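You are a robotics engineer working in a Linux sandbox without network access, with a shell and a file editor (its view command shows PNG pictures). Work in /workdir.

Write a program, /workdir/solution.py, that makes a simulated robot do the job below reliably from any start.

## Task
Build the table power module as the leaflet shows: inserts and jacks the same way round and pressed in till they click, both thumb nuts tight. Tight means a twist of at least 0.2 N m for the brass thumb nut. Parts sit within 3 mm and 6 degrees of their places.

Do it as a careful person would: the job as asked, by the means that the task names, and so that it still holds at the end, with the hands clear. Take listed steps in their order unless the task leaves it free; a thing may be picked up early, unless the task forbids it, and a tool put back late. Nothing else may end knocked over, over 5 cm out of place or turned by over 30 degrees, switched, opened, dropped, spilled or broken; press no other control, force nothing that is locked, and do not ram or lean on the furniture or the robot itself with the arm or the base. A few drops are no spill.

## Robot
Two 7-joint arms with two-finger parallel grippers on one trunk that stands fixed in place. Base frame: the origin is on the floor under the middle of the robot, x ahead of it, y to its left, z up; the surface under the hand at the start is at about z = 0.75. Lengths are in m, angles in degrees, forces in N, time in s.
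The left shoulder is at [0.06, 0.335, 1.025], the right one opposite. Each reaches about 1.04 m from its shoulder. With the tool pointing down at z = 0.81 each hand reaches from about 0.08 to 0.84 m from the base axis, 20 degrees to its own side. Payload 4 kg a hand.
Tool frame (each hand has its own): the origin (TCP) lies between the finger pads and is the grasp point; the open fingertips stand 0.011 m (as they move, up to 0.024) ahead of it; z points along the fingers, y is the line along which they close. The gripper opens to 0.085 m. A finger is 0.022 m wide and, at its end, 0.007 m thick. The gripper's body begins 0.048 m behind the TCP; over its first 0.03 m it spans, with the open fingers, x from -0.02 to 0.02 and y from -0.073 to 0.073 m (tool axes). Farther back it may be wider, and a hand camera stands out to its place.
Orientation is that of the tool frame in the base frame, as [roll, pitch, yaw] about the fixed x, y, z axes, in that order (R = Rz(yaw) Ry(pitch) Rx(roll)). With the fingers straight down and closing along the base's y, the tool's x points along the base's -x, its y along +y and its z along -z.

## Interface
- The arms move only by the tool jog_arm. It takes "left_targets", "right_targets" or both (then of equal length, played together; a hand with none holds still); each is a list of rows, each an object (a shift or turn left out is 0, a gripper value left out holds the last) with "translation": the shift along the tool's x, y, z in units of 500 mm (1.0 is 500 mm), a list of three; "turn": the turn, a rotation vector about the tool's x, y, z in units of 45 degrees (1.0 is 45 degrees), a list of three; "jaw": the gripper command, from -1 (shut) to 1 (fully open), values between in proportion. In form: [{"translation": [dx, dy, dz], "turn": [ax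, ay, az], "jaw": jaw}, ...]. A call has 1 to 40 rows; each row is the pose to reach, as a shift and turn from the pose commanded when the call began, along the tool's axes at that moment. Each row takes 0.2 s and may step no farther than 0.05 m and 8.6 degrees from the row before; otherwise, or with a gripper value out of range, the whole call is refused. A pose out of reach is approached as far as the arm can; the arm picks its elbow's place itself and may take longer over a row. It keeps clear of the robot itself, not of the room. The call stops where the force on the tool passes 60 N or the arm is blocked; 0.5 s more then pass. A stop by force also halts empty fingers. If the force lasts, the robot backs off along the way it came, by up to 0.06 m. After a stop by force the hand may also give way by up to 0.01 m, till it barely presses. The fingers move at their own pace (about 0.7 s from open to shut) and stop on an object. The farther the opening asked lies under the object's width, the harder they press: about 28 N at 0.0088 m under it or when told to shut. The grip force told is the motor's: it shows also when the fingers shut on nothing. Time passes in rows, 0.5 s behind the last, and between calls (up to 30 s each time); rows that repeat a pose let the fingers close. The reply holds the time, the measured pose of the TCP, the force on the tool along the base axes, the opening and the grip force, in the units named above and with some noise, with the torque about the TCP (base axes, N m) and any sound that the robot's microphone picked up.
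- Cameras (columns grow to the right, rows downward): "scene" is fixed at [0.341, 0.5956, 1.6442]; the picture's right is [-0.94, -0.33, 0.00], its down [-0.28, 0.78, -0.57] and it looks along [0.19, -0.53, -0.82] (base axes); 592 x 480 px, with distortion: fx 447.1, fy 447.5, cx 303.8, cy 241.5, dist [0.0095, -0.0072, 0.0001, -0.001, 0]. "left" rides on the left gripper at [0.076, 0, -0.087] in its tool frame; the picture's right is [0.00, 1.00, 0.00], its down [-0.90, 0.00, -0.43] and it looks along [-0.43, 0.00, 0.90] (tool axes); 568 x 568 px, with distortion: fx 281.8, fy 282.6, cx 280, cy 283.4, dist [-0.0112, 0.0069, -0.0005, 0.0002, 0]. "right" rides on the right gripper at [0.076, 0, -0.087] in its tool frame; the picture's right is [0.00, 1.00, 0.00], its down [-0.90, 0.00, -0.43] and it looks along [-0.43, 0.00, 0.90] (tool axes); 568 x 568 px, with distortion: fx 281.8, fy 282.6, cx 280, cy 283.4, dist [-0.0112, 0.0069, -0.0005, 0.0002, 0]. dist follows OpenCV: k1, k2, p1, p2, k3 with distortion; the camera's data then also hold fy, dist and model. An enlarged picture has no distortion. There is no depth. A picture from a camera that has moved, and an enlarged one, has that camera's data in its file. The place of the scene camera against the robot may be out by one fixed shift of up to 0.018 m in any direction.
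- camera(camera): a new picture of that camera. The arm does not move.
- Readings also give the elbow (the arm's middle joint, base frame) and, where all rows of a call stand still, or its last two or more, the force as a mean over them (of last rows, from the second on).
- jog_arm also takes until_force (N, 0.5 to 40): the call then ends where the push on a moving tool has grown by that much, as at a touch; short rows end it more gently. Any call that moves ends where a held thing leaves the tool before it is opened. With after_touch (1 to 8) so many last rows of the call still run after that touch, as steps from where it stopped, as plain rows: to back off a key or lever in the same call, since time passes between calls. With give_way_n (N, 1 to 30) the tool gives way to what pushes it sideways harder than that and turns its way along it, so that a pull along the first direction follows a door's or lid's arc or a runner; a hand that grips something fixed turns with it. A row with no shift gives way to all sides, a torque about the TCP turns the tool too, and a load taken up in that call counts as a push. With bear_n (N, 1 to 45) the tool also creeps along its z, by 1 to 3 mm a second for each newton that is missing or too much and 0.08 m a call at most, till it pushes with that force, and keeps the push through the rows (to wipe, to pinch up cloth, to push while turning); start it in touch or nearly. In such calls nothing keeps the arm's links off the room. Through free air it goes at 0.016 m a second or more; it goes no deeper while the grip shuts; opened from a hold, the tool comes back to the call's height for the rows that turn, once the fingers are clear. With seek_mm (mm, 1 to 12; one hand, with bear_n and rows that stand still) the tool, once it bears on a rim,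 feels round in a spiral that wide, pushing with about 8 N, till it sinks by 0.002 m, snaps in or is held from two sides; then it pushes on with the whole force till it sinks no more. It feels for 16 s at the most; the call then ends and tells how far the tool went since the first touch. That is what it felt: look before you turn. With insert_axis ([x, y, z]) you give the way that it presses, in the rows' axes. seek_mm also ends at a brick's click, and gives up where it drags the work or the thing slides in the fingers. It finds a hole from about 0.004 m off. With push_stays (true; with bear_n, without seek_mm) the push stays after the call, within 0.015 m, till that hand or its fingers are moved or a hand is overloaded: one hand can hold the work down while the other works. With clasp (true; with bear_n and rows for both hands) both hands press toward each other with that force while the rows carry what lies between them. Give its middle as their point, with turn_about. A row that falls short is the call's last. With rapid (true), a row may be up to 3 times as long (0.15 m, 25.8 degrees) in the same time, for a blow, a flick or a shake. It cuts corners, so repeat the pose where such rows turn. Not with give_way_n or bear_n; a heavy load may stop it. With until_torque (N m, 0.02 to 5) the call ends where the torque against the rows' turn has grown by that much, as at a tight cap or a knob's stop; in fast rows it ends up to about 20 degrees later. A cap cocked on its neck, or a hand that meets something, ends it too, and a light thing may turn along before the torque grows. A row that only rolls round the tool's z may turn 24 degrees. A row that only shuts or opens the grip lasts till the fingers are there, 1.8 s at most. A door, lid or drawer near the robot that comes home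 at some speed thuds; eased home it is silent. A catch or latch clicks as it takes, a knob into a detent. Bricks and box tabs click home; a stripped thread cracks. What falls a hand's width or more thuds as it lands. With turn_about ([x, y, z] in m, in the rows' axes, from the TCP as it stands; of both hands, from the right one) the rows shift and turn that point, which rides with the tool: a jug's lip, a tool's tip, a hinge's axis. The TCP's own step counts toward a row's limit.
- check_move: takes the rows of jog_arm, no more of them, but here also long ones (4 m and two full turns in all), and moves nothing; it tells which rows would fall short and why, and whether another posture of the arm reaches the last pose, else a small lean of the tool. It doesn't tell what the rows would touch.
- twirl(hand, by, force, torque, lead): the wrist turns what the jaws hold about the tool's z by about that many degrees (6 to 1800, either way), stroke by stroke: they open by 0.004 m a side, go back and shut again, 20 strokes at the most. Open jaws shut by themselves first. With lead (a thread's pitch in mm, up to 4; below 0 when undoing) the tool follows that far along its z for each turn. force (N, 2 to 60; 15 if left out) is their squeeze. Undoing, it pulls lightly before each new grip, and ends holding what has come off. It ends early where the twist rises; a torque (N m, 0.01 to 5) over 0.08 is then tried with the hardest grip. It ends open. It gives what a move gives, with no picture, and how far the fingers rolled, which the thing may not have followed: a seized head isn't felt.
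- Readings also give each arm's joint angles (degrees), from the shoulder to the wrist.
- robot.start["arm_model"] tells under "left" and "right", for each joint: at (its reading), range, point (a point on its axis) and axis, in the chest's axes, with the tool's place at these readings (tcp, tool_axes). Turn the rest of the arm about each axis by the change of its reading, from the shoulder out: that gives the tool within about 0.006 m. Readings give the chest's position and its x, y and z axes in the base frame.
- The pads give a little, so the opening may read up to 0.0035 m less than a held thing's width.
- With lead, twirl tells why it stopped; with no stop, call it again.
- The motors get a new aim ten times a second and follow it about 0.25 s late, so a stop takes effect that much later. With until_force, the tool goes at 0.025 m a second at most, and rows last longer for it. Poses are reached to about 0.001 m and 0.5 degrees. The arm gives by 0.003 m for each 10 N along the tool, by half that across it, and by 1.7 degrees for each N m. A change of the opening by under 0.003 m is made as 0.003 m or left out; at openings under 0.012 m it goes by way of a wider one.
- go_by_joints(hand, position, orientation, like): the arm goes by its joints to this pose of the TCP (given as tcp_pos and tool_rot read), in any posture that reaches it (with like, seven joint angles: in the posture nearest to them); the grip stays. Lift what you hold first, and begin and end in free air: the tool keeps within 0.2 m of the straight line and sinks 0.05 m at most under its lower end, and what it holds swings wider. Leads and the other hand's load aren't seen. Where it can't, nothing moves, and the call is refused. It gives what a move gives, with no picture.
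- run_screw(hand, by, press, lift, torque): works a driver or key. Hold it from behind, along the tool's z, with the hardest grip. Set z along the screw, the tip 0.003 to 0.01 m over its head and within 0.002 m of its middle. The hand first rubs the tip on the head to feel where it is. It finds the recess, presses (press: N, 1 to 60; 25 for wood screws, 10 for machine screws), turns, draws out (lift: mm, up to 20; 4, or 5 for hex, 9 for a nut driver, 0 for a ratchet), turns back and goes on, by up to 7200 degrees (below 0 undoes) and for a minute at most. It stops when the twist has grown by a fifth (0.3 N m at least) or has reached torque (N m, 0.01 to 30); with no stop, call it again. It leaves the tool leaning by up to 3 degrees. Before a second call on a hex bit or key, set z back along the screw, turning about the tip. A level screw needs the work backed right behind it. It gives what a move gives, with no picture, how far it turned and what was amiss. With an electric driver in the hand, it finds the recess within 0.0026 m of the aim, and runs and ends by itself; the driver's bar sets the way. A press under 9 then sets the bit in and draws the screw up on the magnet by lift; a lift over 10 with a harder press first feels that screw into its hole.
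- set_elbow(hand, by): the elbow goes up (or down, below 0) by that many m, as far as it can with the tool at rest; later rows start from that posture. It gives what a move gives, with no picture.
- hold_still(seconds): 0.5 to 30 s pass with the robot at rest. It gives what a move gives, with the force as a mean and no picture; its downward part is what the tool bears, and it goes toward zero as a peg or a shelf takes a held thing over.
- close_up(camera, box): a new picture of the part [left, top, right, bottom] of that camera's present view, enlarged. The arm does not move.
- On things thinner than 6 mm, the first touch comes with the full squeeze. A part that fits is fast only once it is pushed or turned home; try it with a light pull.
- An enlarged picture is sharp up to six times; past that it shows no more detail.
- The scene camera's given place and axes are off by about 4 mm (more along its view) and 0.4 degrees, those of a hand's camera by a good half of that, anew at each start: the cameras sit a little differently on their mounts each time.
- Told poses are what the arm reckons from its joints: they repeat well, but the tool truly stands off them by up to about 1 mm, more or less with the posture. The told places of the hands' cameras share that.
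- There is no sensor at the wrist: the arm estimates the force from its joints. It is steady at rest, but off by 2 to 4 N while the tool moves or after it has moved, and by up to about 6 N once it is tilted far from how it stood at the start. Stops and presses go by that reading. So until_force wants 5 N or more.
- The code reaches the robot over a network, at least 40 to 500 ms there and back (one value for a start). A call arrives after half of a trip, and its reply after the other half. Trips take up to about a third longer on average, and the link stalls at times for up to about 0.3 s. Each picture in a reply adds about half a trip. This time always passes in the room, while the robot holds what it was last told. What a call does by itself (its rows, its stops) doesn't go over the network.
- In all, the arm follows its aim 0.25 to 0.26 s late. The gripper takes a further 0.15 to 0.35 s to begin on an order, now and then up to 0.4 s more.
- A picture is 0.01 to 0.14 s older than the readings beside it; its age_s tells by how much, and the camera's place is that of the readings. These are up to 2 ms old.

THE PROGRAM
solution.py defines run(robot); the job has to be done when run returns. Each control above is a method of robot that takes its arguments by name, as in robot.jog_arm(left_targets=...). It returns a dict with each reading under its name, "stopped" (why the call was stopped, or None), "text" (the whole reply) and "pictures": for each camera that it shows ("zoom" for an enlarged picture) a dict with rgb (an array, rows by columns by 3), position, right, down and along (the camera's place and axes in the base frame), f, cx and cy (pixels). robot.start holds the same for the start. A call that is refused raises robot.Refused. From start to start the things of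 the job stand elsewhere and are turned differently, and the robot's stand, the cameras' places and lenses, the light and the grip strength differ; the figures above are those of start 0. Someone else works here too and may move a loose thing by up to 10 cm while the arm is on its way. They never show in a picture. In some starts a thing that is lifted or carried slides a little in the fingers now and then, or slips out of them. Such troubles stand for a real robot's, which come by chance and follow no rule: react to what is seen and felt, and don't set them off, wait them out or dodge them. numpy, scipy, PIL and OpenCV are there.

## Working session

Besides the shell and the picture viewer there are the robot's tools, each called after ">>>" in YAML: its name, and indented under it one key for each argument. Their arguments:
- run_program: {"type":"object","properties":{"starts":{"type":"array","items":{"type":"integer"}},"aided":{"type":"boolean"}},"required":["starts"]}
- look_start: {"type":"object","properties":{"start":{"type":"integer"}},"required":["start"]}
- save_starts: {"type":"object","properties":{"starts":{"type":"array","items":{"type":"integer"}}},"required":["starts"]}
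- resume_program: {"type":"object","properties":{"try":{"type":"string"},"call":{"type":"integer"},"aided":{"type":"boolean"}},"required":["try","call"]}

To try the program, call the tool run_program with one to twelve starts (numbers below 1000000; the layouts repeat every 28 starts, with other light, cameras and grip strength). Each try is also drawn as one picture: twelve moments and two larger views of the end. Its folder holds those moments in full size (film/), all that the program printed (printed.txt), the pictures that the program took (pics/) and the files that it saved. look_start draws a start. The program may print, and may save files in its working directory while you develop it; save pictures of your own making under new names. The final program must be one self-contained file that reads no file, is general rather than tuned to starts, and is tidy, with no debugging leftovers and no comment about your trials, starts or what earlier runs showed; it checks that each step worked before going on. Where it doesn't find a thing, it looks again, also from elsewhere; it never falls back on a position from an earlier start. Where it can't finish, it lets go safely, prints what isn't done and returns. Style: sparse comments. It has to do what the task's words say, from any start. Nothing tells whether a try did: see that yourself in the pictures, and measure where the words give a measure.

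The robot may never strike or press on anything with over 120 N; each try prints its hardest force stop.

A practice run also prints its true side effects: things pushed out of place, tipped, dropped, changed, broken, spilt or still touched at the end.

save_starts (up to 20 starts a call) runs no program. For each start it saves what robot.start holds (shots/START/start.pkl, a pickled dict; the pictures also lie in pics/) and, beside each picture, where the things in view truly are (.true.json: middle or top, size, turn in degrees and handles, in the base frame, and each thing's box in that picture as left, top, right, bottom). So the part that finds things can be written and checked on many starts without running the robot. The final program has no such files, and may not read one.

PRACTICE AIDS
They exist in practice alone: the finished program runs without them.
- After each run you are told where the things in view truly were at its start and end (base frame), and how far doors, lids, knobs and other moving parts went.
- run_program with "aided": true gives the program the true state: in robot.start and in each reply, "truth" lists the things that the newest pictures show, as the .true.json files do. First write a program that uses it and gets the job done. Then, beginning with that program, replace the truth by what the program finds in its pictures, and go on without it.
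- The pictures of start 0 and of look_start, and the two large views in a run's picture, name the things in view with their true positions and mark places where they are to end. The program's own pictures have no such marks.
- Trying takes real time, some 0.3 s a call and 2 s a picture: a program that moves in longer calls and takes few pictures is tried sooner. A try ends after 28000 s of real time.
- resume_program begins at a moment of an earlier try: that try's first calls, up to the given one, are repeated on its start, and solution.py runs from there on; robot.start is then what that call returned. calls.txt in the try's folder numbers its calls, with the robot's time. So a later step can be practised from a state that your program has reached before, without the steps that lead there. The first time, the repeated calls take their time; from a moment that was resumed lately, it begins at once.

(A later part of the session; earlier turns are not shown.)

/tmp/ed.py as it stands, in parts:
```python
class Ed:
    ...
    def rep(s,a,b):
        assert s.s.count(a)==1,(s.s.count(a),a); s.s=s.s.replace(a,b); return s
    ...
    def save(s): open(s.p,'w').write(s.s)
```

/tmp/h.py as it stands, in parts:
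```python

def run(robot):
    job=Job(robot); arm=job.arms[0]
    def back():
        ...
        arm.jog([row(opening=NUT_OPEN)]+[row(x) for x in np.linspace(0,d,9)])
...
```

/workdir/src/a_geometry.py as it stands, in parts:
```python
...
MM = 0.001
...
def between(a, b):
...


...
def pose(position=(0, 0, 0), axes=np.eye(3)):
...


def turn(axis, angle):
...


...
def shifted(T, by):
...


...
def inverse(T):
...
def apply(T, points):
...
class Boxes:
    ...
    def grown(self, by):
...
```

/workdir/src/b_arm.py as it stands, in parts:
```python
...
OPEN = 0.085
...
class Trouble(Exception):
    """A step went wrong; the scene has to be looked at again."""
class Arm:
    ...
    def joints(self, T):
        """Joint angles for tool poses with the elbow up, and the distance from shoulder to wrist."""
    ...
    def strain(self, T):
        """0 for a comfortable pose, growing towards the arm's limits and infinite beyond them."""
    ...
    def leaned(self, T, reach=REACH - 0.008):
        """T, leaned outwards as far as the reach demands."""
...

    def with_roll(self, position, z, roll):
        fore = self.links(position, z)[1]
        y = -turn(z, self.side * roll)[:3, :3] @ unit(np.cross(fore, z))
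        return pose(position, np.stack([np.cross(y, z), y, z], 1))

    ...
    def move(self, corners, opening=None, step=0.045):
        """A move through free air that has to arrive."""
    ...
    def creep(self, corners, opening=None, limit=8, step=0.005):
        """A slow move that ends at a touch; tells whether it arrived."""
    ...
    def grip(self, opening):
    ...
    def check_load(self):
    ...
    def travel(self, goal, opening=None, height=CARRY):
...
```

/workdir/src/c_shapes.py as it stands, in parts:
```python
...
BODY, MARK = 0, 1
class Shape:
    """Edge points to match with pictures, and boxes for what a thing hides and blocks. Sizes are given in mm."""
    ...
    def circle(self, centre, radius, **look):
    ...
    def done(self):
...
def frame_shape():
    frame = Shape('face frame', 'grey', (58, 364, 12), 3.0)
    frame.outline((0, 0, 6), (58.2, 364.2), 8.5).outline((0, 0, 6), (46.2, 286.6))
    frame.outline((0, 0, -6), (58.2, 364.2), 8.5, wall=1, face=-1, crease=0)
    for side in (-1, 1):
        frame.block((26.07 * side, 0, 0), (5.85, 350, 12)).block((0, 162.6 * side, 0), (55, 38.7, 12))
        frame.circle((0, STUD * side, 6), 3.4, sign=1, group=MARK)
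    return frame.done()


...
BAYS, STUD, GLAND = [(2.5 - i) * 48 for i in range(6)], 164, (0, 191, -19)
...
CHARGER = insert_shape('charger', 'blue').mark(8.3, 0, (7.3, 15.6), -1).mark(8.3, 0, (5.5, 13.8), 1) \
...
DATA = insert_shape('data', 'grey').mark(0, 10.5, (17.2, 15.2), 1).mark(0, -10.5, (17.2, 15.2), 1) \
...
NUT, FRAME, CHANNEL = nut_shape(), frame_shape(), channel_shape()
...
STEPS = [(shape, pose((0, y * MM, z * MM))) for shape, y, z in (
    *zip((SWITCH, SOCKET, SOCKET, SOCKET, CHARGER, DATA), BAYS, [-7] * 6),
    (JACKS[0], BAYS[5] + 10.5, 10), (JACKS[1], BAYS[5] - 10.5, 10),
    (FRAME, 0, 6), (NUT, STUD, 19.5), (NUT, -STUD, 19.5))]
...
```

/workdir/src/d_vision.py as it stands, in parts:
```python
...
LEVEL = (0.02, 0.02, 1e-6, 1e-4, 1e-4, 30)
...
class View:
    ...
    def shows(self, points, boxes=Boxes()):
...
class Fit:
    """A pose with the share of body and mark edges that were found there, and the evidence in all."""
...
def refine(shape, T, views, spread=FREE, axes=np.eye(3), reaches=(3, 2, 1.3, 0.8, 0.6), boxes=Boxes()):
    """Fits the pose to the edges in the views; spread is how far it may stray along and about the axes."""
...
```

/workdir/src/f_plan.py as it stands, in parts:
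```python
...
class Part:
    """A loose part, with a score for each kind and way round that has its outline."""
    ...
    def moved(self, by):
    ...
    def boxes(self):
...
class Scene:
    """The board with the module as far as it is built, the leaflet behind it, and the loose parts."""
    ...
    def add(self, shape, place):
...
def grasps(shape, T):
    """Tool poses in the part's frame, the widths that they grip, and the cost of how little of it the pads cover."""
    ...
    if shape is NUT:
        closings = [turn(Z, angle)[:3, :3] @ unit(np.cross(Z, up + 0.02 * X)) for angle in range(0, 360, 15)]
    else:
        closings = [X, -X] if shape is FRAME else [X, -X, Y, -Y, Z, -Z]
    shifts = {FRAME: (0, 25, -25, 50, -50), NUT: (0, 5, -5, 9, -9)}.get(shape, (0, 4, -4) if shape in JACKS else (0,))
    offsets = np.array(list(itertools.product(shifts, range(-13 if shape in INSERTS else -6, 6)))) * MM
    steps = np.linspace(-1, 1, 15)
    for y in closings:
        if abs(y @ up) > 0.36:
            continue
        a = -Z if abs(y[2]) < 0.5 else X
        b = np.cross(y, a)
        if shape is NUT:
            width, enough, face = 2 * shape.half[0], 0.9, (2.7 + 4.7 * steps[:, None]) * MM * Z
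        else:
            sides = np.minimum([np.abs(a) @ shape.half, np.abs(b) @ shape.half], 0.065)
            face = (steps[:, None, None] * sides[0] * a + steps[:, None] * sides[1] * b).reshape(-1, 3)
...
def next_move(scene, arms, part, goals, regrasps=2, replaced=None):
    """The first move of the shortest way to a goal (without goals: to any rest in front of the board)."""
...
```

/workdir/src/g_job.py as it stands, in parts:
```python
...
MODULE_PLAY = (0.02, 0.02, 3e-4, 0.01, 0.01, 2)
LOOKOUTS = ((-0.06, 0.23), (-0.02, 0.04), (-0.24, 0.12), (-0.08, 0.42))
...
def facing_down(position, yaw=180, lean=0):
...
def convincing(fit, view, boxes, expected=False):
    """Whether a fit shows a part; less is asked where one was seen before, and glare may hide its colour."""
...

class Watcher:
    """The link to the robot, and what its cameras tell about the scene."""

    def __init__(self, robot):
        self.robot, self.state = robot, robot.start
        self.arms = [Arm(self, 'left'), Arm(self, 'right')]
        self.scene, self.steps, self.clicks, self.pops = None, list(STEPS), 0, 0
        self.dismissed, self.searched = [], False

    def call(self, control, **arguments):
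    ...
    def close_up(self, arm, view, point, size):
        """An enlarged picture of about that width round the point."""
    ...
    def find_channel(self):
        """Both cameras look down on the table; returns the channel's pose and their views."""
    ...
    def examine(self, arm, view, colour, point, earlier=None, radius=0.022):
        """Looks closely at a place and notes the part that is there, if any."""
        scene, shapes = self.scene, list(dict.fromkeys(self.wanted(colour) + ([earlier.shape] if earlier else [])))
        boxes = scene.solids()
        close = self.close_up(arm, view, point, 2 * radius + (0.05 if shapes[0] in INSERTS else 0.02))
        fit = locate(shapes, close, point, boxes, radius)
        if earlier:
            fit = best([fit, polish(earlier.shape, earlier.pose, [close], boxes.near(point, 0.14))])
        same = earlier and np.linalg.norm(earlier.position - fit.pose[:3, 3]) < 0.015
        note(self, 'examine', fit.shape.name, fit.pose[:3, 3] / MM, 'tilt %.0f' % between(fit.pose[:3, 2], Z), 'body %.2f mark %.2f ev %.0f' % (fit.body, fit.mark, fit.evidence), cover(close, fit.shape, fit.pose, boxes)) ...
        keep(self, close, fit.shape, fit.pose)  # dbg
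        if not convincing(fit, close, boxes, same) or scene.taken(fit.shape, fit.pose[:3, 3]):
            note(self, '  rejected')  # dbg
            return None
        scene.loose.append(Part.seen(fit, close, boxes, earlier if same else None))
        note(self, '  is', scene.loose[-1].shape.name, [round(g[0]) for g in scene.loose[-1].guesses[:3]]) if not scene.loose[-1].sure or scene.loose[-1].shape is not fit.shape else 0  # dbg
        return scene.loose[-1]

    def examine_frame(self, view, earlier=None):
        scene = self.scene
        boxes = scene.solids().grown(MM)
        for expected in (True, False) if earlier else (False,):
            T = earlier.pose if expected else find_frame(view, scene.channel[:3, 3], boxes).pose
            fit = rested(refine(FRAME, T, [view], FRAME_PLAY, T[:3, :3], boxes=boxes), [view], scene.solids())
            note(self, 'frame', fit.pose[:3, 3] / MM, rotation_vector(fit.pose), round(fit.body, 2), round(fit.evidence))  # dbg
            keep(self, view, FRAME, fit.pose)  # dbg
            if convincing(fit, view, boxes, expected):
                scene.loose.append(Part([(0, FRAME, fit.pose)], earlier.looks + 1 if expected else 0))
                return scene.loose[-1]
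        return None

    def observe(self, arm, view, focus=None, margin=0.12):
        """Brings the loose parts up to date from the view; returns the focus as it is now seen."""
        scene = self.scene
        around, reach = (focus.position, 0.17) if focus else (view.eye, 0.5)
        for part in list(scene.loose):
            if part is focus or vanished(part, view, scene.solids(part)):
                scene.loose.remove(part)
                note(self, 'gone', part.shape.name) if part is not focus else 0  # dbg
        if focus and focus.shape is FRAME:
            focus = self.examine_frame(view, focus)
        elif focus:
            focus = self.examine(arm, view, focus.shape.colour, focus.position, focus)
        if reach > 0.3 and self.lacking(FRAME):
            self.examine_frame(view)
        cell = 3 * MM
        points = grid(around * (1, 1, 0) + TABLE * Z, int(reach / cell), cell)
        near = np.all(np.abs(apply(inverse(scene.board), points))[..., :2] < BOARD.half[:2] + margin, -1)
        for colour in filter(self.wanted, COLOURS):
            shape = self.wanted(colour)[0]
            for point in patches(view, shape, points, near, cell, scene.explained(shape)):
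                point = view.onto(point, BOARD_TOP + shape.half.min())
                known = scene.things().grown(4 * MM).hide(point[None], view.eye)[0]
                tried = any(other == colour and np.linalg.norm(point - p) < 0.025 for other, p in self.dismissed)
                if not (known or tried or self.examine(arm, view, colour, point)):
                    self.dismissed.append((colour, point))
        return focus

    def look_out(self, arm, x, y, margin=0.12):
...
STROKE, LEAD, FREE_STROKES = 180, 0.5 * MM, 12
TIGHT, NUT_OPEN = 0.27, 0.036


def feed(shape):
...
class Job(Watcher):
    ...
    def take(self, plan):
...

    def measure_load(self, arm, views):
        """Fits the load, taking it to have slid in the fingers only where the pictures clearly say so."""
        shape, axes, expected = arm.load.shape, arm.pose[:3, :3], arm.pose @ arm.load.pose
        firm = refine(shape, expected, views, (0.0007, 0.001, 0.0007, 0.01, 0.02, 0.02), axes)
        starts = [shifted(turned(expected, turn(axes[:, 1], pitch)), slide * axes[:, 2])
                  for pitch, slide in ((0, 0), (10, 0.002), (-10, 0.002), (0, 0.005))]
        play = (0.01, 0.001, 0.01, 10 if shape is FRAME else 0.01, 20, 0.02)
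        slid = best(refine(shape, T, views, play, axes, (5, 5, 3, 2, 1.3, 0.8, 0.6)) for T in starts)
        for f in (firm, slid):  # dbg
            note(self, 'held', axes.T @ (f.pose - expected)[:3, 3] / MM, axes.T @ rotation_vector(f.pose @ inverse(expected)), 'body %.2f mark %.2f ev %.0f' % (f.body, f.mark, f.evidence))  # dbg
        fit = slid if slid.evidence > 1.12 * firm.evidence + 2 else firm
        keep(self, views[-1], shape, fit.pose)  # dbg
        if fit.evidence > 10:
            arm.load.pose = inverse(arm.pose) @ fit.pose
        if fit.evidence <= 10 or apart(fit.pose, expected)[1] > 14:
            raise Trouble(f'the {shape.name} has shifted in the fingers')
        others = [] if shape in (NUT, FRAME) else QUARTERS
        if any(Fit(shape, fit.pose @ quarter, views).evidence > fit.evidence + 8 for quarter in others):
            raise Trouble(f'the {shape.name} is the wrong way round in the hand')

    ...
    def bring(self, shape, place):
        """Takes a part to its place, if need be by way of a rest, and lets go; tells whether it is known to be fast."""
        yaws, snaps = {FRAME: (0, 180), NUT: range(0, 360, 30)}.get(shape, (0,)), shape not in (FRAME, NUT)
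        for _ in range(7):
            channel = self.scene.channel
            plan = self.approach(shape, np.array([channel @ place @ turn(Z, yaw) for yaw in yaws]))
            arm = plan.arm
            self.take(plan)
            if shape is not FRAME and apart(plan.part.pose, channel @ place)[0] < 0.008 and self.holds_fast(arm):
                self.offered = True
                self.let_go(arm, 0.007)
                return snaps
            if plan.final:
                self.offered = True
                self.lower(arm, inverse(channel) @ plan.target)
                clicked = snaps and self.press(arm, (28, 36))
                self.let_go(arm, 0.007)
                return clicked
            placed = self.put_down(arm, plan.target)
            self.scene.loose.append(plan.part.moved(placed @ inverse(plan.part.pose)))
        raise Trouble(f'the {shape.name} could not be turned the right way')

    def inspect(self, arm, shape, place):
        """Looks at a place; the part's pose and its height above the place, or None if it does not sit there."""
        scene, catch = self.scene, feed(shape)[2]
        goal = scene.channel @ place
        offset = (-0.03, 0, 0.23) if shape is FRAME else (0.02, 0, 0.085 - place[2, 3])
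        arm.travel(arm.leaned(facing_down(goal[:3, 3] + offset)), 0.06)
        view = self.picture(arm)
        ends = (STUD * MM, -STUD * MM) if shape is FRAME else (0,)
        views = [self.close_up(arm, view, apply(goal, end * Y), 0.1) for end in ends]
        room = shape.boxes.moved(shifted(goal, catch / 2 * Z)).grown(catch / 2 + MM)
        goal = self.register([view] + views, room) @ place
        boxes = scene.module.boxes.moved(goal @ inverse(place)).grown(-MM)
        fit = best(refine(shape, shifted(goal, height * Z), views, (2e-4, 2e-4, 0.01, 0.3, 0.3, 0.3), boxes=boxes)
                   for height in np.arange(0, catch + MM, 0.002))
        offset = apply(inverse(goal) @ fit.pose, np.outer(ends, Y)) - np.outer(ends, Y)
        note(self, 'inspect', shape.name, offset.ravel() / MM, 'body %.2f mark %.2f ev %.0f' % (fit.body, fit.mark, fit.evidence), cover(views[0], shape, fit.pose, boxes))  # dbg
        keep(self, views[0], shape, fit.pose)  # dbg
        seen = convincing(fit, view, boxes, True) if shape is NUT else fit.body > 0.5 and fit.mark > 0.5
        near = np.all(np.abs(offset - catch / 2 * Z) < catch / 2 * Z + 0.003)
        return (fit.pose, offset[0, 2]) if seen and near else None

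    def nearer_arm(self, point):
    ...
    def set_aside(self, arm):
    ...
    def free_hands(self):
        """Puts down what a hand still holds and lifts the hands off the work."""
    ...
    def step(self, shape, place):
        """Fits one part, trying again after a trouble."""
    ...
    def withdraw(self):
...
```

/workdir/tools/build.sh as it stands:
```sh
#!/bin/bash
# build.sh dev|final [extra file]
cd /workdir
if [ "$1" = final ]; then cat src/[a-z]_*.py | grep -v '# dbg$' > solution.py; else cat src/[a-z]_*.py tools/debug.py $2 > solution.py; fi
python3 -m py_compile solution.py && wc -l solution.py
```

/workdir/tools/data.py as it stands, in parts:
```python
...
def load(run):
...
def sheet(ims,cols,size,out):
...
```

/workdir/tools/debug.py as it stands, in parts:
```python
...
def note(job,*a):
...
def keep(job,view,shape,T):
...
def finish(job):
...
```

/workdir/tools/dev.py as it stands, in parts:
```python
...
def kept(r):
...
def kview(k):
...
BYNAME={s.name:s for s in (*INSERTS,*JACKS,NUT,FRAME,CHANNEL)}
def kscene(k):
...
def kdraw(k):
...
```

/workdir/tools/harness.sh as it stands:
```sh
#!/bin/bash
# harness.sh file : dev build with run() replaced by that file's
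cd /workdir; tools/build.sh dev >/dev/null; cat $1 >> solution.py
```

View /workdir/view/a.png

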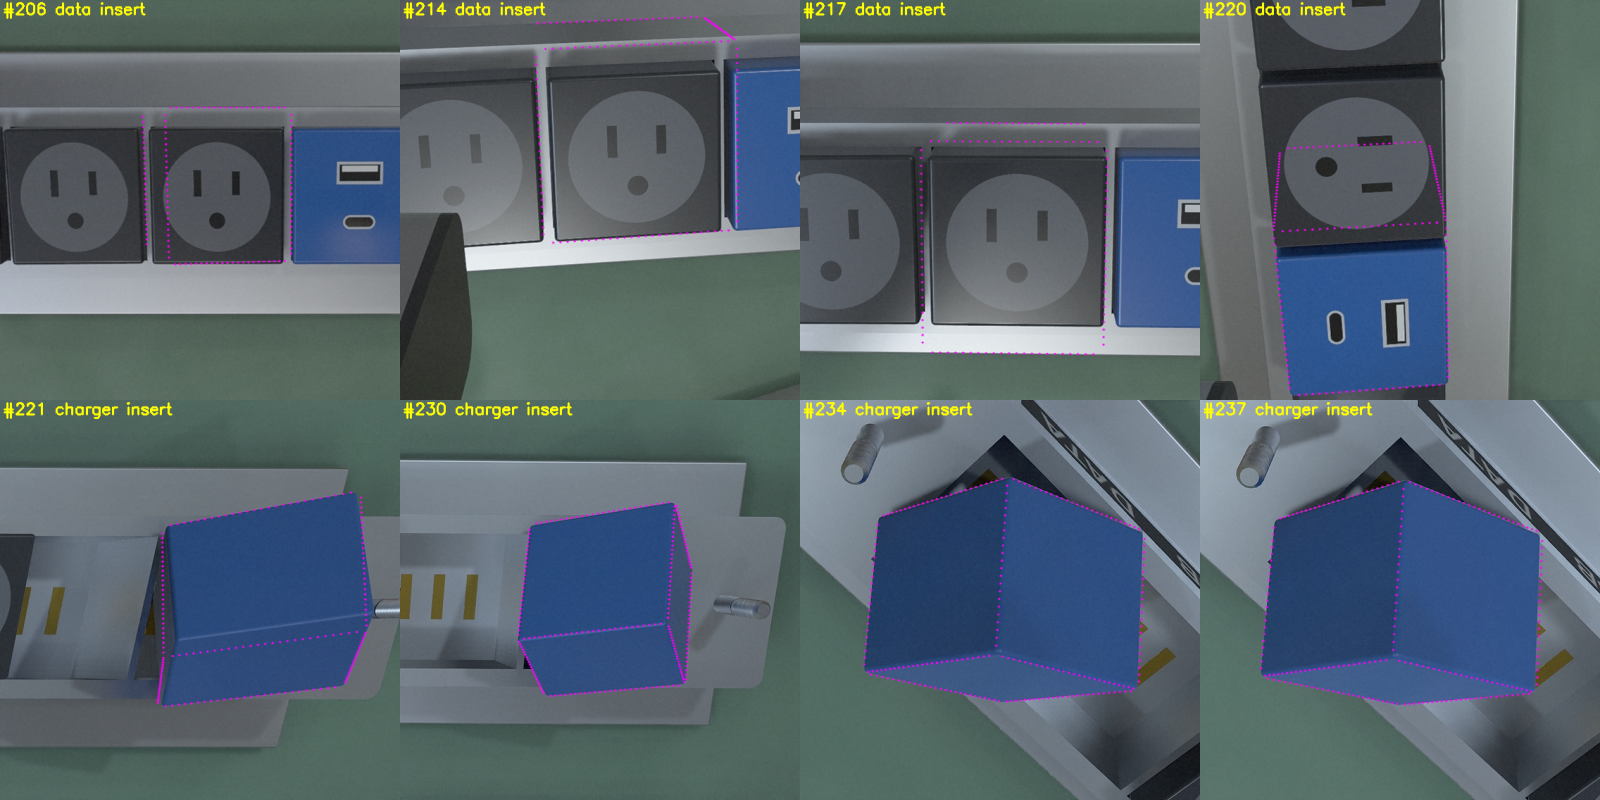

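```bash
cd /workdir && cat tools/plantest.py | head -30; cat > /tmp/t1.py <<'E'
exec(open('/workdir/tools/dev.py').read())
class J: state={'chest position':[0,0,1.0248],'left_tcp_pos':[.5,.3,1.0],'left_tool_rot':[180,0,180],'right_tcp_pos':[.5,-.3,1.0],'right_tool_rot':[180,0,180]}
arms=[Arm(J,'left'),Arm(J,'right')]
K=kept('025_start264')
for c in (230,234,237):
    k=[k for k in K if k['call']==c][0]; sc=kscene(k); T=k['T']; p=Part([(0,CHARGER,T)]); sc.loose.append(p)
    print(c,T[2,:3],len(grasps(CHARGER,T)[0]))
K=kept('025_start262')
for k in K:
    if k['call']>=206 and k['call']<300 and k['shape']=='data insert':
        sc=kscene(k); v=kview(k); m=refine(sc.module,sc.channel,[v],MODULE_PLAY,reaches=(2,1.3,0.8,0.6)); h=Fit(sc.module,m.pose,[v],DATA.boxes.moved(k['T']).grown(-1.5*MM))
        print(k['call'],round(m.evidence),round(h.evidence),(m.surplus-h.surplus).round(),(m.seen-h.seen).round())
E
python3 /tmp/t1.py
```

```text
exec(open('/workdir/tools/dev.py').read())
from layouts import layout
class J:
    state={'chest position':[0,0,1.025]}
    for n,s in(('left',1),('right',-1)): state[n+'_tcp_pos']=[0.36,0.56*s,1.0]; state[n+'_tool_rot']=[180,0,0]
arms=[Arm(J,'left'),Arm(J,'right')]
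def rough(t,B,solids):
    k=KIND[t['name']]; T=truepose(t); c=T[:3,3]; d=c-B[:3,3]
    out=X*np.sign(d[0]) if abs(d[0])-0.155>abs(d[1])-0.4 else Y*np.sign(d[1])
    if k in JACKS:
        T=pose(c)@turn(Z,t['yaw'])@turn(Y,-t['tilt'])@turn(Z,90*rng.integers(4))
    elif t['tilt']: T=turned(T,turn(np.cross(Z,out),t['tilt']))
    return shifted(T,-Z*solids.gaps_below(apply(T,k.skin)).min())
rng=np.random.default_rng(0)
for n in eval(sys.argv[1]):
    L=[t for t in layout(n) if t['name'] in KIND]; S=Scene(truepose([t for t in L if 'channel' in t['name']][0])); sol=S.solids()
    S.loose=[Part([(0,KIND[t['name']],rough(t,S.board,sol))]) for t in L if KIND[t['name']] not in(CHANNEL,BOARD)]
    s='%2d'%n; t0=time.time()
    for shape,off in STEPS:
        goal=S.channel@pose(np.array(off)*MM); goals=np.array([goal,goal@turn(Z,180)] if shape is FRAME else [goal@turn(Z,a) for a in range(0,360,30)] if shape is NUT else [goal])
        s+=' '+shape.name[:2].upper()+':'
        for _ in range(4):
            c=[p for p in S.loose if p.shape is shape]
            if not c: s+='none'; break
            pl=[q for q in(next_move(S,arms,p,goals) for p in c) if q]
            if not pl: s+='FAIL'; S.loose.remove(c[0]); break
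            q=min(pl,key=lambda q:q.cost); S.loose.remove(q.part)
            a,b=between((q.part.pose@q.grasp)[:3,2],-Z),between((q.target@q.grasp)[:3,2],-Z)
            s+=q.arm.name[0]+('%.0f/%.0f'%(a,b) if a+b>1 else '')+('n' if q.opening-q.width<0.01 else '')
            if q.final: break
230 [-0.52 -0.57 -0.64] 0
234 [ 0.53  0.58 -0.62] 0
237 [-0.53  0.58  0.62] 0
206 557 389 [75. 94.] [140. 161.]
210 294 113 [ 56. 124.] [119. 214.]
214 360 174 [99. 86.] [178. 153.]
217 380 242 [54. 85.] [118. 156.]
220 366 236 [31. 99.] [ 54. 169.]
223 305 184 [29. 92.] [ 54. 156.]
227 300 163 [72. 65.] [142. 116.]
236 563 390 [79. 94.] [154. 161.]
240 296 117 [ 55. 124.] [118. 213.]
250 602 468 [40. 94.] [ 69. 161.]
253 362 241 [28. 94.] [112. 162.]
257 345 180 [73. 92.] [160. 162.]
269 595 463 [38. 94.] [ 69. 161.]
272 364 216 [55. 94.] [168. 162.]
277 356 249 [39. 68.] [115. 119.]
289 592 456 [42. 94.] [ 72. 162.]
292 383 254 [34. 94.] [112. 162.]
296 338 186 [74. 79.] [171. 136.]
```

```bash
cd /workdir && sed -i 's/if abs(y @ up) > 0.36:/if abs(y @ up) > 0.62:/' src/f_plan.py && cat > /tmp/t1.py <<'E'
exec(open('/workdir/tools/dev.py').read())
class J: state={'chest position':[0,0,1.0248],'left_tcp_pos':[.5,.3,1.0],'left_tool_rot':[180,0,180],'right_tcp_pos':[.5,-.3,1.0],'right_tool_rot':[180,0,180]}
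arms=[Arm(J,'left'),Arm(J,'right')]
K=kept('025_start264')
for c in (230,234,237):
    k=[k for k in K if k['call']==c][0]; sc=kscene(k); T=k['T']; p=Part([(0,CHARGER,T)]); sc.loose.append(p)
    t0=time.time(); q=next_move(sc,arms,p,np.array([sc.channel@STEPS[4][1]]))
    print(c,T[2,:3],len(grasps(CHARGER,T)[0]),q and (q.arm.name,q.cost,between((T@q.grasp)[:3,2],-Z),between((q.target@q.grasp)[:3,2],-Z),q.target[2,:3],q.grasp[:3,3]),time.time()-t0)
for r in sorted(glob.glob('runs/025*')):
    ex={int(l.split()[1][1:]):l for l in open(r+'/log.txt') if ' examine ' in l}; rej={int(l.split()[1][1:]) for l in open(r+'/log.txt') if 'rejected' in l}
    out=[]
    for k in kept(r):
        if k['call'] in ex and k['shape'] in ex[k['call']] and k['file'] and np.all(np.abs(apply(inverse(k['channel']),k['T'][:3,3]))[:2]<(0.07,0.22)) and not(r.endswith('262') and k['call']>=206):
            sc=kscene(k); v=kview(k); m=refine(sc.module,sc.channel,[v],MODULE_PLAY,reaches=(2,1.3,0.8,0.6)); h=Fit(sc.module,m.pose,[v],BYNAME[k['shape']].boxes.moved(k['T']).grown(-1.5*MM))
            out.append('%d%s%s:%d'%(k['call'],k['shape'][:2],'R'*(k['call'] in rej),m.evidence-h.evidence))
    print(r[-3:],*out)
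E
python3 /tmp/t1.py
```

```text
230 [-0.52 -0.57 -0.64] 1832 ('right', np.float64(22.01037664116103), np.float64(38.09972554184004), np.float64(25.000000000000004), array([ 0., -1.,  0.]), array([ 0.  , -0.02, -0.01])) 0.5584204196929932
234 [ 0.53  0.58 -0.62] 1796 ('right', np.float64(22.03993715983491), np.float64(40.84647310617349), np.float64(19.999999999999993), array([0., 1., 0.]), array([-0.  ,  0.03, -0.01])) 0.5958986282348633
237 [-0.53  0.58  0.62] 1796 ('left', np.float64(12.539570560946405), np.float64(36.06326832500272), np.float64(24.99999999999999), array([0., 0., 1.]), array([0.  , 0.01, 0.02])) 0.4182095527648926
258 337grR:47
259 37th:0 215ch:-50 218ch:-62 223ch:-74 228ch:-52
260 69sw:-23 72sw:-50 181ch:-47 184ch:-52 212da:0 216da:-7 221da:0 224da:0 295ye:-4 298ye:-1 367gr:-9 370gr:-15
261 237gr:0 240gr:0 243gr:0 247gr:-3 250gr:-1
262 81soR:55 82soR:62 83so:-125 86so:-108
263
264 221chR:-30 226chR:-58 230ch:-52 234ch:-61 237ch:-61 240ch:-60 243ch:-63 246ch:-60 249ch:-61 252ch:-61 255ch:-62 258ch:-63 261ch:-63 264ch:-61 267ch:-61 270ch:-61 273ch:-63 276ch:-62 279ch:-62 282ch:-62 285ch:-64 288ch:-62 291ch:-61 294ch:-60 297ch:-63 300ch:-62 303ch:-61 306ch:-61 309ch:-61 312ch:-61 315ch:-61 318ch:-61 321ch:-63 324ch:-61 327ch:-59 330ch:-62 333ch:-61 336ch:-62 339ch:-61 342ch:-61 345ch:-63 348ch:-62 351ch:-62 354ch:-61 357ch:-60 360ch:-60 363ch:-60 366ch:-61 369ch:-61 372ch:-63 375ch:-62 378ch:-62 381ch:-63 384ch:-61 387ch:-62 390ch:-61 393ch:-61 396ch:-61 399ch:-62 402ch:-61 405ch:-61 408ch:-60 411ch:-61 414ch:-62 417ch:-62 420ch:-61
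265 193chR:-38 198ch:-27 202ch:-50 206ch:-40 209ch:-41 212ch:-27
```

```bash
cd /workdir && cat > /tmp/t2.py <<'E'
exec(open('/workdir/tools/dev.py').read())
def rs(r,sign):
    f=Shape('f','grey',(58,364,12),1.5)
    for side in(-1,1): f.circle((0,STUD*side,6),r,sign=sign,group=MARK)
    return f.done()
R=(3.4,4.2,4.5,4.8,5.1,5.4)
for r in sorted(glob.glob('runs/025*'))+sorted(glob.glob('runs/024*'))[:4]:
    ins={int(l.split()[1][1:]) for l in open(r+'/log.txt') if 'inspect face' in l and 'body 0.9' in l}
    for k in [k for k in kept(r) if k['call'] in ins and k['shape']=='face frame'][:2]:
        v=kview(k); print(r[-3:],k['call'],np.array([Fit(rs(x,0),k['T'],[v]).mark for x in R]),np.array([Fit(rs(x,1),k['T'],[v]).mark for x in R]))
class J: state={'chest position':[0,0,1.0248],'left_tcp_pos':[.5,.3,1.0],'left_tool_rot':[180,0,180],'right_tcp_pos':[.5,-.3,1.0],'right_tool_rot':[180,0,180]}
a=Arm(J,'left')
for x in(0.45,0.52,0.6):
  for zz in (1.0,1.08):
    for s in(1,-1):
        z=-Y;y=s*Z;T=pose((x,0,zz),np.stack([np.cross(y,z),y,z],1)); print(x,zz,s,a.joints(T)[0].round(),a.strain(T).round(2))
E
python3 /tmp/t2.py
```

```text
258 417 [0.32 0.31 0.31 0.71 0.77 0.73] [0.28 0.28 0.31 0.71 0.77 0.73]
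258 445 [0.5  0.19 0.41 0.75 0.82 0.69] [0.26 0.19 0.39 0.71 0.77 0.63]
259 436 [0.55 0.26 0.34 0.74 0.77 0.7 ] [0.33 0.15 0.34 0.74 0.77 0.68]
259 460 [0.36 0.33 0.36 0.74 0.81 0.73] [0.22 0.17 0.32 0.7  0.77 0.72]
260 422 [0.28 0.13 0.33 0.72 0.77 0.74] [0.16 0.12 0.33 0.72 0.77 0.74]
260 466 [0.38 0.31 0.35 0.7  0.77 0.78] [0.27 0.12 0.33 0.7  0.76 0.71]
261 304 [0.7  0.18 0.03 0.06 0.08 0.08] [0.66 0.18 0.03 0.06 0.08 0.08]
263 423 [0.58 0.32 0.35 0.74 0.78 0.71] [0.3  0.17 0.32 0.74 0.77 0.69]
263 447 [0.55 0.23 0.32 0.73 0.77 0.72] [0.36 0.12 0.32 0.73 0.77 0.72]
265 467 [0.36 0.35 0.4  0.75 0.81 0.72] [0.17 0.22 0.37 0.71 0.78 0.7 ]
265 492 [0.34 0.29 0.36 0.68 0.78 0.71] [0.15 0.17 0.34 0.68 0.78 0.71]
250 348 [0.74 0.3  0.03 0.04 0.06 0.11] [0.72 0.3  0.02 0.02 0.06 0.07]
251 263 [0.67 0.4  0.05 0.04 0.05 0.08] [0.66 0.39 0.05 0.03 0.04 0.08]
252 249 [0.63 0.31 0.14 0.15 0.15 0.13] [0.62 0.29 0.13 0.12 0.12 0.1 ]
253 275 [0.66 0.44 0.28 0.24 0.17 0.15] [0.62 0.36 0.22 0.17 0.12 0.11]
0.45 1.0 1 [  4.  48.   0. 118. -94.  89.  76.] 0.32
0.45 1.0 -1 [   4.   48.    0.  118.  -94.   89. -104.] 0.32
0.45 1.08 1 [  4.  37.   0. 117. -93.  88.  64.] 0.29
0.45 1.08 -1 [   4.   37.    0.  117.  -93.   88. -116.] 0.29
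0.52 1.0 1 [  3.  52.   0. 104. -93.  89.  65.] 0.2
0.52 1.0 -1 [   3.   52.    0.  104.  -93.   89. -115.] 0.2
0.52 1.08 1 [  3.  42.   0. 103. -93.  88.  55.] 0.19
0.52 1.08 -1 [   3.   42.    0.  103.  -93.   88. -125.] 0.19
0.6 1.0 1 [  3.  57.   0.  86. -92.  88.  54.] 0.18
0.6 1.0 -1 [   3.   57.    0.   86.  -92.   88. -126.] 0.18
0.6 1.08 1 [  3.  49.   0.  86. -92.  88.  45.] 0.18
0.6 1.08 -1 [   3.   49.    0.   86.  -92.   88. -135.] 0.21
```

```bash
cd /workdir && python3 - <<'E'
exec(open('/workdir/tools/ed.py').read())
Ed('c_shapes.py').rep("""        frame.circle((0, STUD * side, 6), 3.4, sign=1, group=MARK)
""","""        frame.circle((0, STUD * side, 6), 3.4, sign=1, group=MARK)
        frame.circle((0, STUD * side, -6), 5.1, face=-1, sign=1, group=MARK)
""").save()
Ed('b_arm.py').rep("""    def with_roll(self""","""    def either_way(self, T):
        \"\"\"T or T rolled by half a turn, whichever suits the wrist better.\"\"\"
        return min((T, T @ turn(Z, 180)), key=lambda V: abs(self.joints(V)[0][6]))

    def with_roll(self""").save()
Ed('g_job.py').rep("""class Watcher:
""","""def covers_module(fit, view, scene):
    \"\"\"Whether the fitted part would hide edges of the module that the view shows.\"\"\"
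    whole = refine(scene.module, scene.channel, [view], MODULE_PLAY, reaches=(2, 1.3, 0.8, 0.6))
    rest = Fit(scene.module, whole.pose, [view], fit.shape.boxes.moved(fit.pose).grown(-1.5 * MM))
    return whole.evidence > rest.evidence + 20


def countersunk(T, views):
    \"\"\"Whether the frame shows the wide mouths that its holes have on the underside.\"\"\"
    return Fit(FRAME, T @ turn(Y, 180), views).mark > 0.5


class Watcher:
""").rep("""        self.dismissed, self.searched = [], False
""","""        self.dismissed, self.searched, self.overturned = [], False, False
""").rep("""        if not convincing(fit, close, boxes, same) or scene.taken(fit.shape, fit.pose[:3, 3]):
""","""        if not convincing(fit, close, boxes, same) or scene.taken(fit.shape, fit.pose[:3, 3]) \\
                or covers_module(fit, close, scene):
""").rep("def examine_frame(self, view, earlier=None):","def examine_frame(self, arm, view, earlier=None):") \
.rep("""            if convincing(fit, view, boxes, expected):
""","""            if convincing(fit, view, boxes, expected):
                if not expected:
                    ends = [self.close_up(arm, view, apply(fit.pose, y * MM * Y), 0.1) for y in (STUD, -STUD)]
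                    self.overturned = countersunk(refine(FRAME, fit.pose, ends, LEVEL, boxes=boxes).pose, ends)
                    note(self, 'overturned', self.overturned, [round(Fit(FRAME, refine(FRAME, fit.pose, ends, LEVEL, boxes=boxes).pose @ turn(Y, a), ends).mark, 2) for a in (0, 180)])  # dbg
                    [keep(self, e, FRAME, fit.pose) for e in ends]  # dbg
""").rep("self.examine_frame(view, focus)","self.examine_frame(arm, view, focus)").rep("self.examine_frame(view)","self.examine_frame(arm, view)") \
.rep("""    def measure_load(self""","""    def hand_over(self, giver):
        \"\"\"Turns the frame over: the other hand takes it from its far side. Returns that arm.\"\"\"
        taker, grasp = self.arms[giver.side > 0], inverse(giver.load.pose)
        level = pose(MEETING) @ turn(X, 90 * giver.side)
        giver.travel(giver.either_way(level), height=MEETING[2])
        giver.check_load()
        frame = giver.pose @ giver.load.pose @ turn(Y, 180)
        tool = taker.either_way(frame @ shifted(grasp, -np.copysign(0.04, grasp[1, 3]) * Y))
        taker.travel(tool @ pose(-0.08 * Z), OPEN)
        if taker.creep([tool]):
            taker.grip(0)
        note(self, 'handover', taker.opening, giver.opening, giver.force, taker.force, (inverse(tool) @ taker.pose)[:3, 3] / MM)  # dbg
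        taken = abs(taker.opening - giver.width) < 0.003
        if taken:
            taker.load, taker.width = Part([(0, FRAME, inverse(tool) @ frame)]), taker.opening
            giver.load, self.overturned = None, False
        empty = giver if taken else taker
        empty.grip(OPEN)
        empty.move([empty.pose @ pose(-0.1 * Z)])
        if not taken:
            raise Trouble('the face frame was missed by the other hand')
        taker.travel(taker.either_way(facing_down(MEETING - 0.08 * X, 90)))
        taker.check_load()
        return taker

    def measure_load(self""").rep("""TIGHT, NUT_OPEN = 0.27, 0.036
""","""TIGHT, NUT_OPEN = 0.27, 0.036
MEETING = np.array([0.55, 0, 1.0])
""").rep("""            self.take(plan)
""","""            self.take(plan)
            if plan.part.shape is FRAME and self.overturned:
                self.set_aside(self.hand_over(arm))
                continue
""").rep("""        return (fit.pose, offset[0, 2]) if seen and near else None
""","""        upright = shape is not FRAME or not countersunk(fit.pose, views)
        return (fit.pose, offset[0, 2]) if seen and near and upright else None
""").save()
E
cat > tools/h_res.py <<'E'

def run(robot):
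    job=Job(robot)
    for arm in job.arms:
        if arm.pose[2,3]<0.99: arm.grip(OPEN); arm.move([arm.leaned(shifted(arm.pose,0.08*Z))])
    channel,views=job.find_channel(); job.scene=Scene(channel)
    for _ in range(NBUILT): job.scene.add(*job.steps.pop(0))
    job.scene.channel=job.find_channel()[0]
    for arm in job.arms: job.look_out(arm,*LOOKOUTS[0])
    try:
        for _ in range(NSTEPS):
            job.step(*job.steps[0]); note(job,'DONE',job.steps[0][0].name); job.scene.add(*job.steps.pop(0))
    except Trouble as t: print('Stopped',t)
    job.free_hands(); job.withdraw(); finish(job)
E
(cat tools/h_res.py; echo "NBUILT,NSTEPS=8,1") > /tmp/h.py; tools/harness.sh /tmp/h.py; python3 - <<'E'
exec(open('/workdir/tools/dev.py').read())
for s in (1,-1): print((pose(MEETING)@turn(X,90*s))[:3,:3].round(1).T)
E
grep -n "^38[5-9]" runs/025_start258/calls.txt | cut -c1-150;  grep -n "^40[3-7]" runs/025_start259/calls.txt | cut -c1-150
```

```text
[[ 1.  0.  0.]
 [ 0.  0.  1.]
 [ 0. -1.  0.]]
[[ 1.  0.  0.]
 [ 0.  0. -1.]
 [ 0.  1.  0.]]
385:385 711.8 s jog_arm
386:386 713.0 s jog_arm
387:387 714.2 s jog_arm
388:388 716.0 s jog_arm
389:389 719.8 s jog_arm
403:403 754.7 s jog_arm
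404:404 756.1 s jog_arm
405:405 757.4 s jog_arm
406:406 759.6 s jog_arm
407:407 763.0 s jog_arm
```

>>> resume_program:
  try: "025_start258"
  call: 388

```text
start 258: the program ran to its end; ended at 837 s after 66 calls; force stops 0; side effects: none; picture: runs/026_start258/film.png
truly, at the start (base frame, m): face frame middle [0.466, 0.082, 0.764], turned -87.0 degrees; switch insert middle [0.601, -0.197, 0.777], turned 177.0 degrees; socket insert middle [0.709, 0.334, 0.777], turned -161.0 degrees; socket insert middle [0.538, 0.419, 0.777], turned -149.0 degrees; socket insert middle [0.701, 0.233, 0.777], turned -84.0 degrees; charger insert middle [0.576, 0.326, 0.777], turned 12.0 degrees; data insert middle [0.449, -0.156, 0.777], turned 88.0 degrees; yellow data jack middle [0.527, -0.173, 0.765], turned -173.0 degrees; green data jack middle [0.499, -0.281, 0.765], turned -163.0 degrees; brass thumb nut middle [0.459, 0.334, 0.765], turned 18.0 degrees; brass thumb nut middle [0.5, -0.229, 0.765], turned -54.0 degrees; power module channel middle [0.607, 0.059, 0.791], turned -90.0 degrees; green work board middle [0.597, 0.05, 0.754], turned -90.0 degrees; power module leaflet middle [0.857, 0.05, 0.883], turned -90.0 degrees
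truly, at the end (base frame, m): face frame middle [0.608, 0.049, 0.802], turned 90.0 degrees; switch insert middle [0.608, 0.17, 0.789], turned -90.0 degrees; socket insert middle [0.608, 0.026, 0.789], turned -90.0 degrees; socket insert middle [0.608, 0.122, 0.789], turned -90.0 degrees; socket insert middle [0.608, 0.074, 0.789], turned -90.0 degrees; charger insert middle [0.608, -0.022, 0.789], turned -90.0 degrees; data insert middle [0.608, -0.07, 0.789], turned -90.0 degrees; yellow data jack middle [0.608, -0.06, 0.806], turned -90.0 degrees; green data jack middle [0.608, -0.081, 0.806], turned -90.0 degrees; brass thumb nut middle [0.459, 0.334, 0.765], turned 18.0 degrees; brass thumb nut middle [0.501, -0.229, 0.765], turned -54.0 degrees; power module channel middle [0.608, 0.059, 0.791], turned -90.0 degrees; green work board middle [0.597, 0.05, 0.754], turned -90.0 degrees; power module leaflet middle [0.857, 0.05, 0.883], turned -90.0 degrees
```

```bash
cd /workdir; r=$(ls -d runs/* | tail -1); echo $r; sed -E 's/ +/ /g' $r/log.txt | cut -c1-170 | head -60
```

```text
runs/026_start258
 728 #6 channel [608.49 49.24 796. ] [-0. -0. 0.47] 0.4148
 731 #10 channel [608.62 49.31 796. ] [-0. 0. 0.49] 0.5287
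 736 #13 frame [522.7 50.87 764. ] [ 0. 0. -1.46] 0.97 861
 736 #15 overturned True [np.float64(0.59), np.float64(0.94)]
 736 #16 examine thumb nut [459.88 332.77 765.5 ] tilt 0 body 0.92 mark 1.00 ev 85 0.9736
 745 #20 examine thumb nut [ 502.11 -229.03 765.5 ] tilt 0 body 0.83 mark 1.00 ev 74 0.9415
 750 #22 frame [521.92 51.36 764. ] [-0. -0. -1.47] 0.99 590
 750 #22 plan face frame right final tilts 0 0 cost 0.6 0.013 [40. 55. 0. 70. 0. 56. 49.]
 757 #25 grip 0.0579 0.058 [ 0.64 0.07 -0.92] 31.6
 763 #28 > set_elbow ['right hand out of reach, approached as far as the arm can: row 1']
 775 #31 handover 0.0579 0.0579 [-2.6 -0.5 -2.6] [-3.3 1.4 0.3] [ 0.1 0.24 -0.6 ]
 793 #39 put [383.8 -69.65 757.61] [0.17 0.35 1.61] [-0.5 1.6 1.9]
 798 #43 frame [384.03 -70.77 756. ] [ -0. -0. 179.88] 0.93 595
 798 #43 plan face frame left final tilts 0 0 cost 0.2 0.013 [51. 47. 0. 91. 0. 43. 39.]
 804 #46 grip 0.0579 0.058 [-0.27 0.13 -0.02] 31.6
 815 #55 register [609.84 47.65 796.33] 0.032 0.68 0.8
 815 #55 register [610.25 47.54 796.38] -0.0364 0.71 0.82
 815 #55 register [608.19 50.72 795.4 ] -0.0095 0.72 0.76
 815 #55 held [-2.29 -0.52 0.68] [-0. 0. -0.] body 0.89 mark 0.91 ev 579
 815 #55 held [-2.27 -0.49 1.36] [-0.47 0.26 -0.01] body 0.91 mark 0.91 ev 604
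 818 #57 > jog_arm ["stopped in row 17 (left hand): the force on the tool changed by as much as was asked; the commanded pose now lies on the row's line, as far "]
 823 #58 lowered [ 0.74 -0.1 0.62] [0.2 0.1 0.01] [-1.3 2.8 1.2]
 828 #64 register [606.91 48.95 794.93] -0.0447 0.81 0.77
 828 #64 inspect face frame [ 0.14 -0.26 -1.06 0.21 -0.26 1.16] body 0.98 mark 0.66 ev 410 None
 828 #64 DONE face frame
 837 #66 END cpu 9
```

```bash
cd /workdir && ls runs/026_start258/film | tr '\n' ' '; python3 - <<'E'
exec(open('/workdir/tools/dev.py').read())
fs=sorted(glob.glob('runs/026_start258/film/*'))
K=kept('026_start258')
ims=[cv2.imread(f)[:,:,::-1].copy() for f in fs[4:8]]+[kdraw(k) for k in K if k['call'] in(15,64) and k['shape']=='face frame' and k['file']]
sheet(ims,4,380,'view/a.png')
E
```

```text
00_0s.png 01_44s.png 02_77s.png 03_115s.png 04_150s.png 05_210s.png 06_267s.png 07_376s.png 08_466s.png 09_642s.png 10_755s.png 11_837s.png 
```

View /workdir/view/a.png

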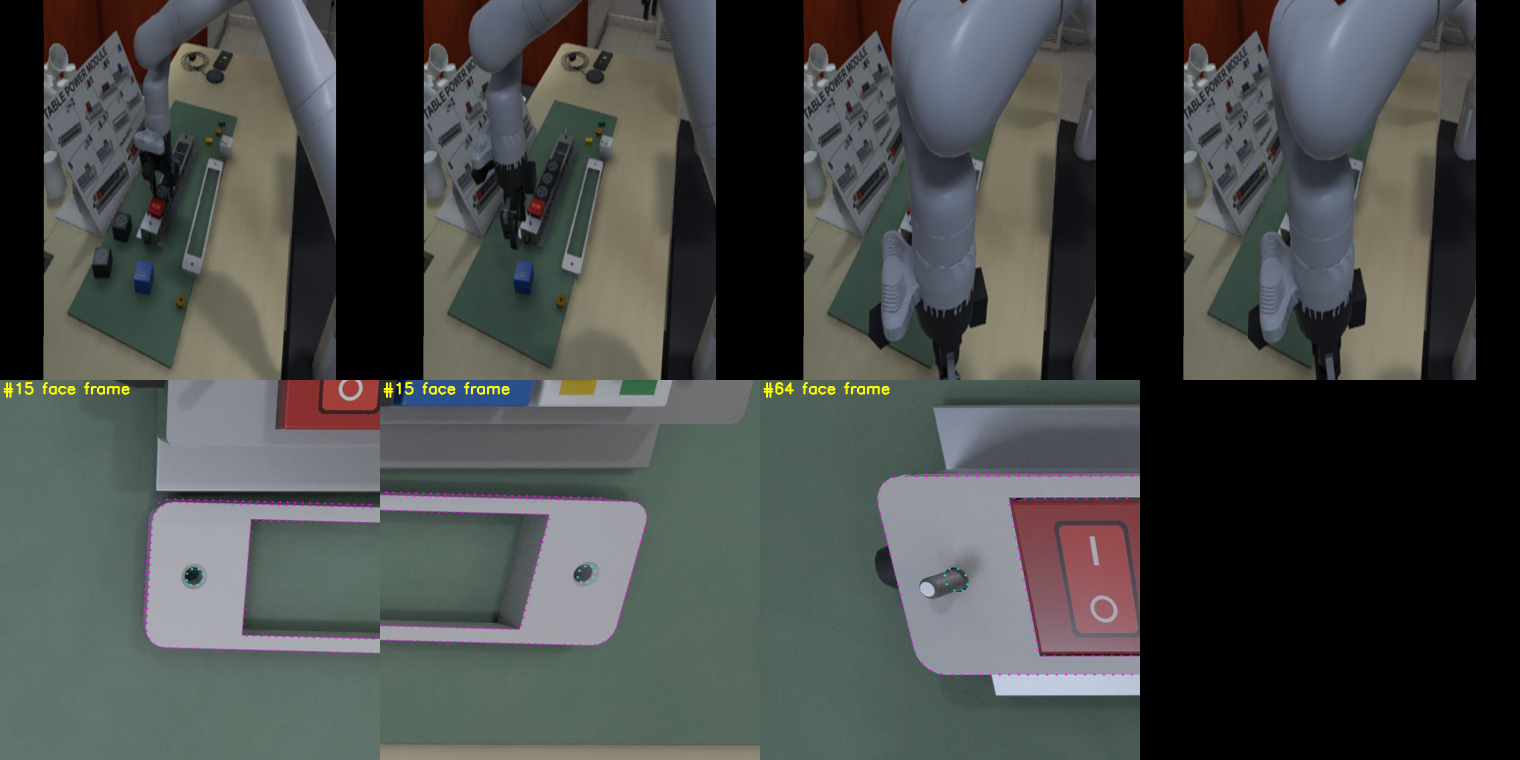

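```bash
cd /workdir && (cat tools/h_res.py; echo "NBUILT,NSTEPS=5,1") > /tmp/h.py; tools/harness.sh /tmp/h.py
```

```text
(no output)
```

>>> resume_program:
  try: "025_start262"
  call: 194

```text
start 262: the program ran to its end; ended at 829 s after 183 calls; force stops 0; side effects: none; picture: runs/027_start262/film.png
truly, at the start (base frame, m): face frame middle [0.517, -0.083, 0.764], turned -76.0 degrees; switch insert middle [0.696, -0.3, 0.777], turned 130.0 degrees; socket insert middle [0.706, 0.247, 0.777], turned 144.0 degrees; socket insert middle [0.754, 0.097, 0.777], turned -26.0 degrees; socket insert middle [0.634, 0.344, 0.777], turned -178.0 degrees; charger insert middle [0.482, 0.262, 0.775], turned -119.0 degrees; data insert middle [0.791, -0.301, 0.777], turned -169.0 degrees; yellow data jack middle [0.754, -0.354, 0.765], turned -143.0 degrees; green data jack middle [0.729, -0.242, 0.765], turned -137.0 degrees; brass thumb nut middle [0.789, 0.208, 0.765], turned -178.0 degrees; brass thumb nut middle [0.62, -0.381, 0.765], turned -18.0 degrees; power module channel middle [0.657, -0.041, 0.791], turned -90.0 degrees; green work board middle [0.647, -0.05, 0.754], turned -90.0 degrees
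truly, at the end (base frame, m): face frame middle [0.517, -0.083, 0.764], turned -76.0 degrees; switch insert middle [0.658, 0.07, 0.789], turned -90.0 degrees; socket insert middle [0.658, -0.026, 0.789], turned -90.0 degrees; socket insert middle [0.658, -0.074, 0.789], turned -90.0 degrees; socket insert middle [0.658, 0.022, 0.789], turned -90.0 degrees; charger insert middle [0.658, -0.122, 0.789], turned -90.0 degrees; data insert middle [0.38, -0.04, 0.769], turned -115.0 degrees; yellow data jack middle [0.754, -0.354, 0.765], turned -144.0 degrees; green data jack middle [0.729, -0.243, 0.765], turned -139.0 degrees; brass thumb nut middle [0.789, 0.208, 0.765], turned -178.0 degrees; brass thumb nut middle [0.62, -0.381, 0.765], turned -18.0 degrees; power module channel middle [0.658, -0.041, 0.791], turned -90.0 degrees; green work board middle [0.647, -0.05, 0.754], turned -90.0 degrees
Trying again: the right arm fell short
While freeing the right hand: the right arm fell short
Trying again: the right arm fell short
Trying again: the right arm fell short
Trying again: the right arm fell short
Trying again: the right arm fell short
Trying again: the right arm fell short
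Trying again: the right arm fell short
Trying again: the right arm fell short
Stopped the data insert could not be fitted
```

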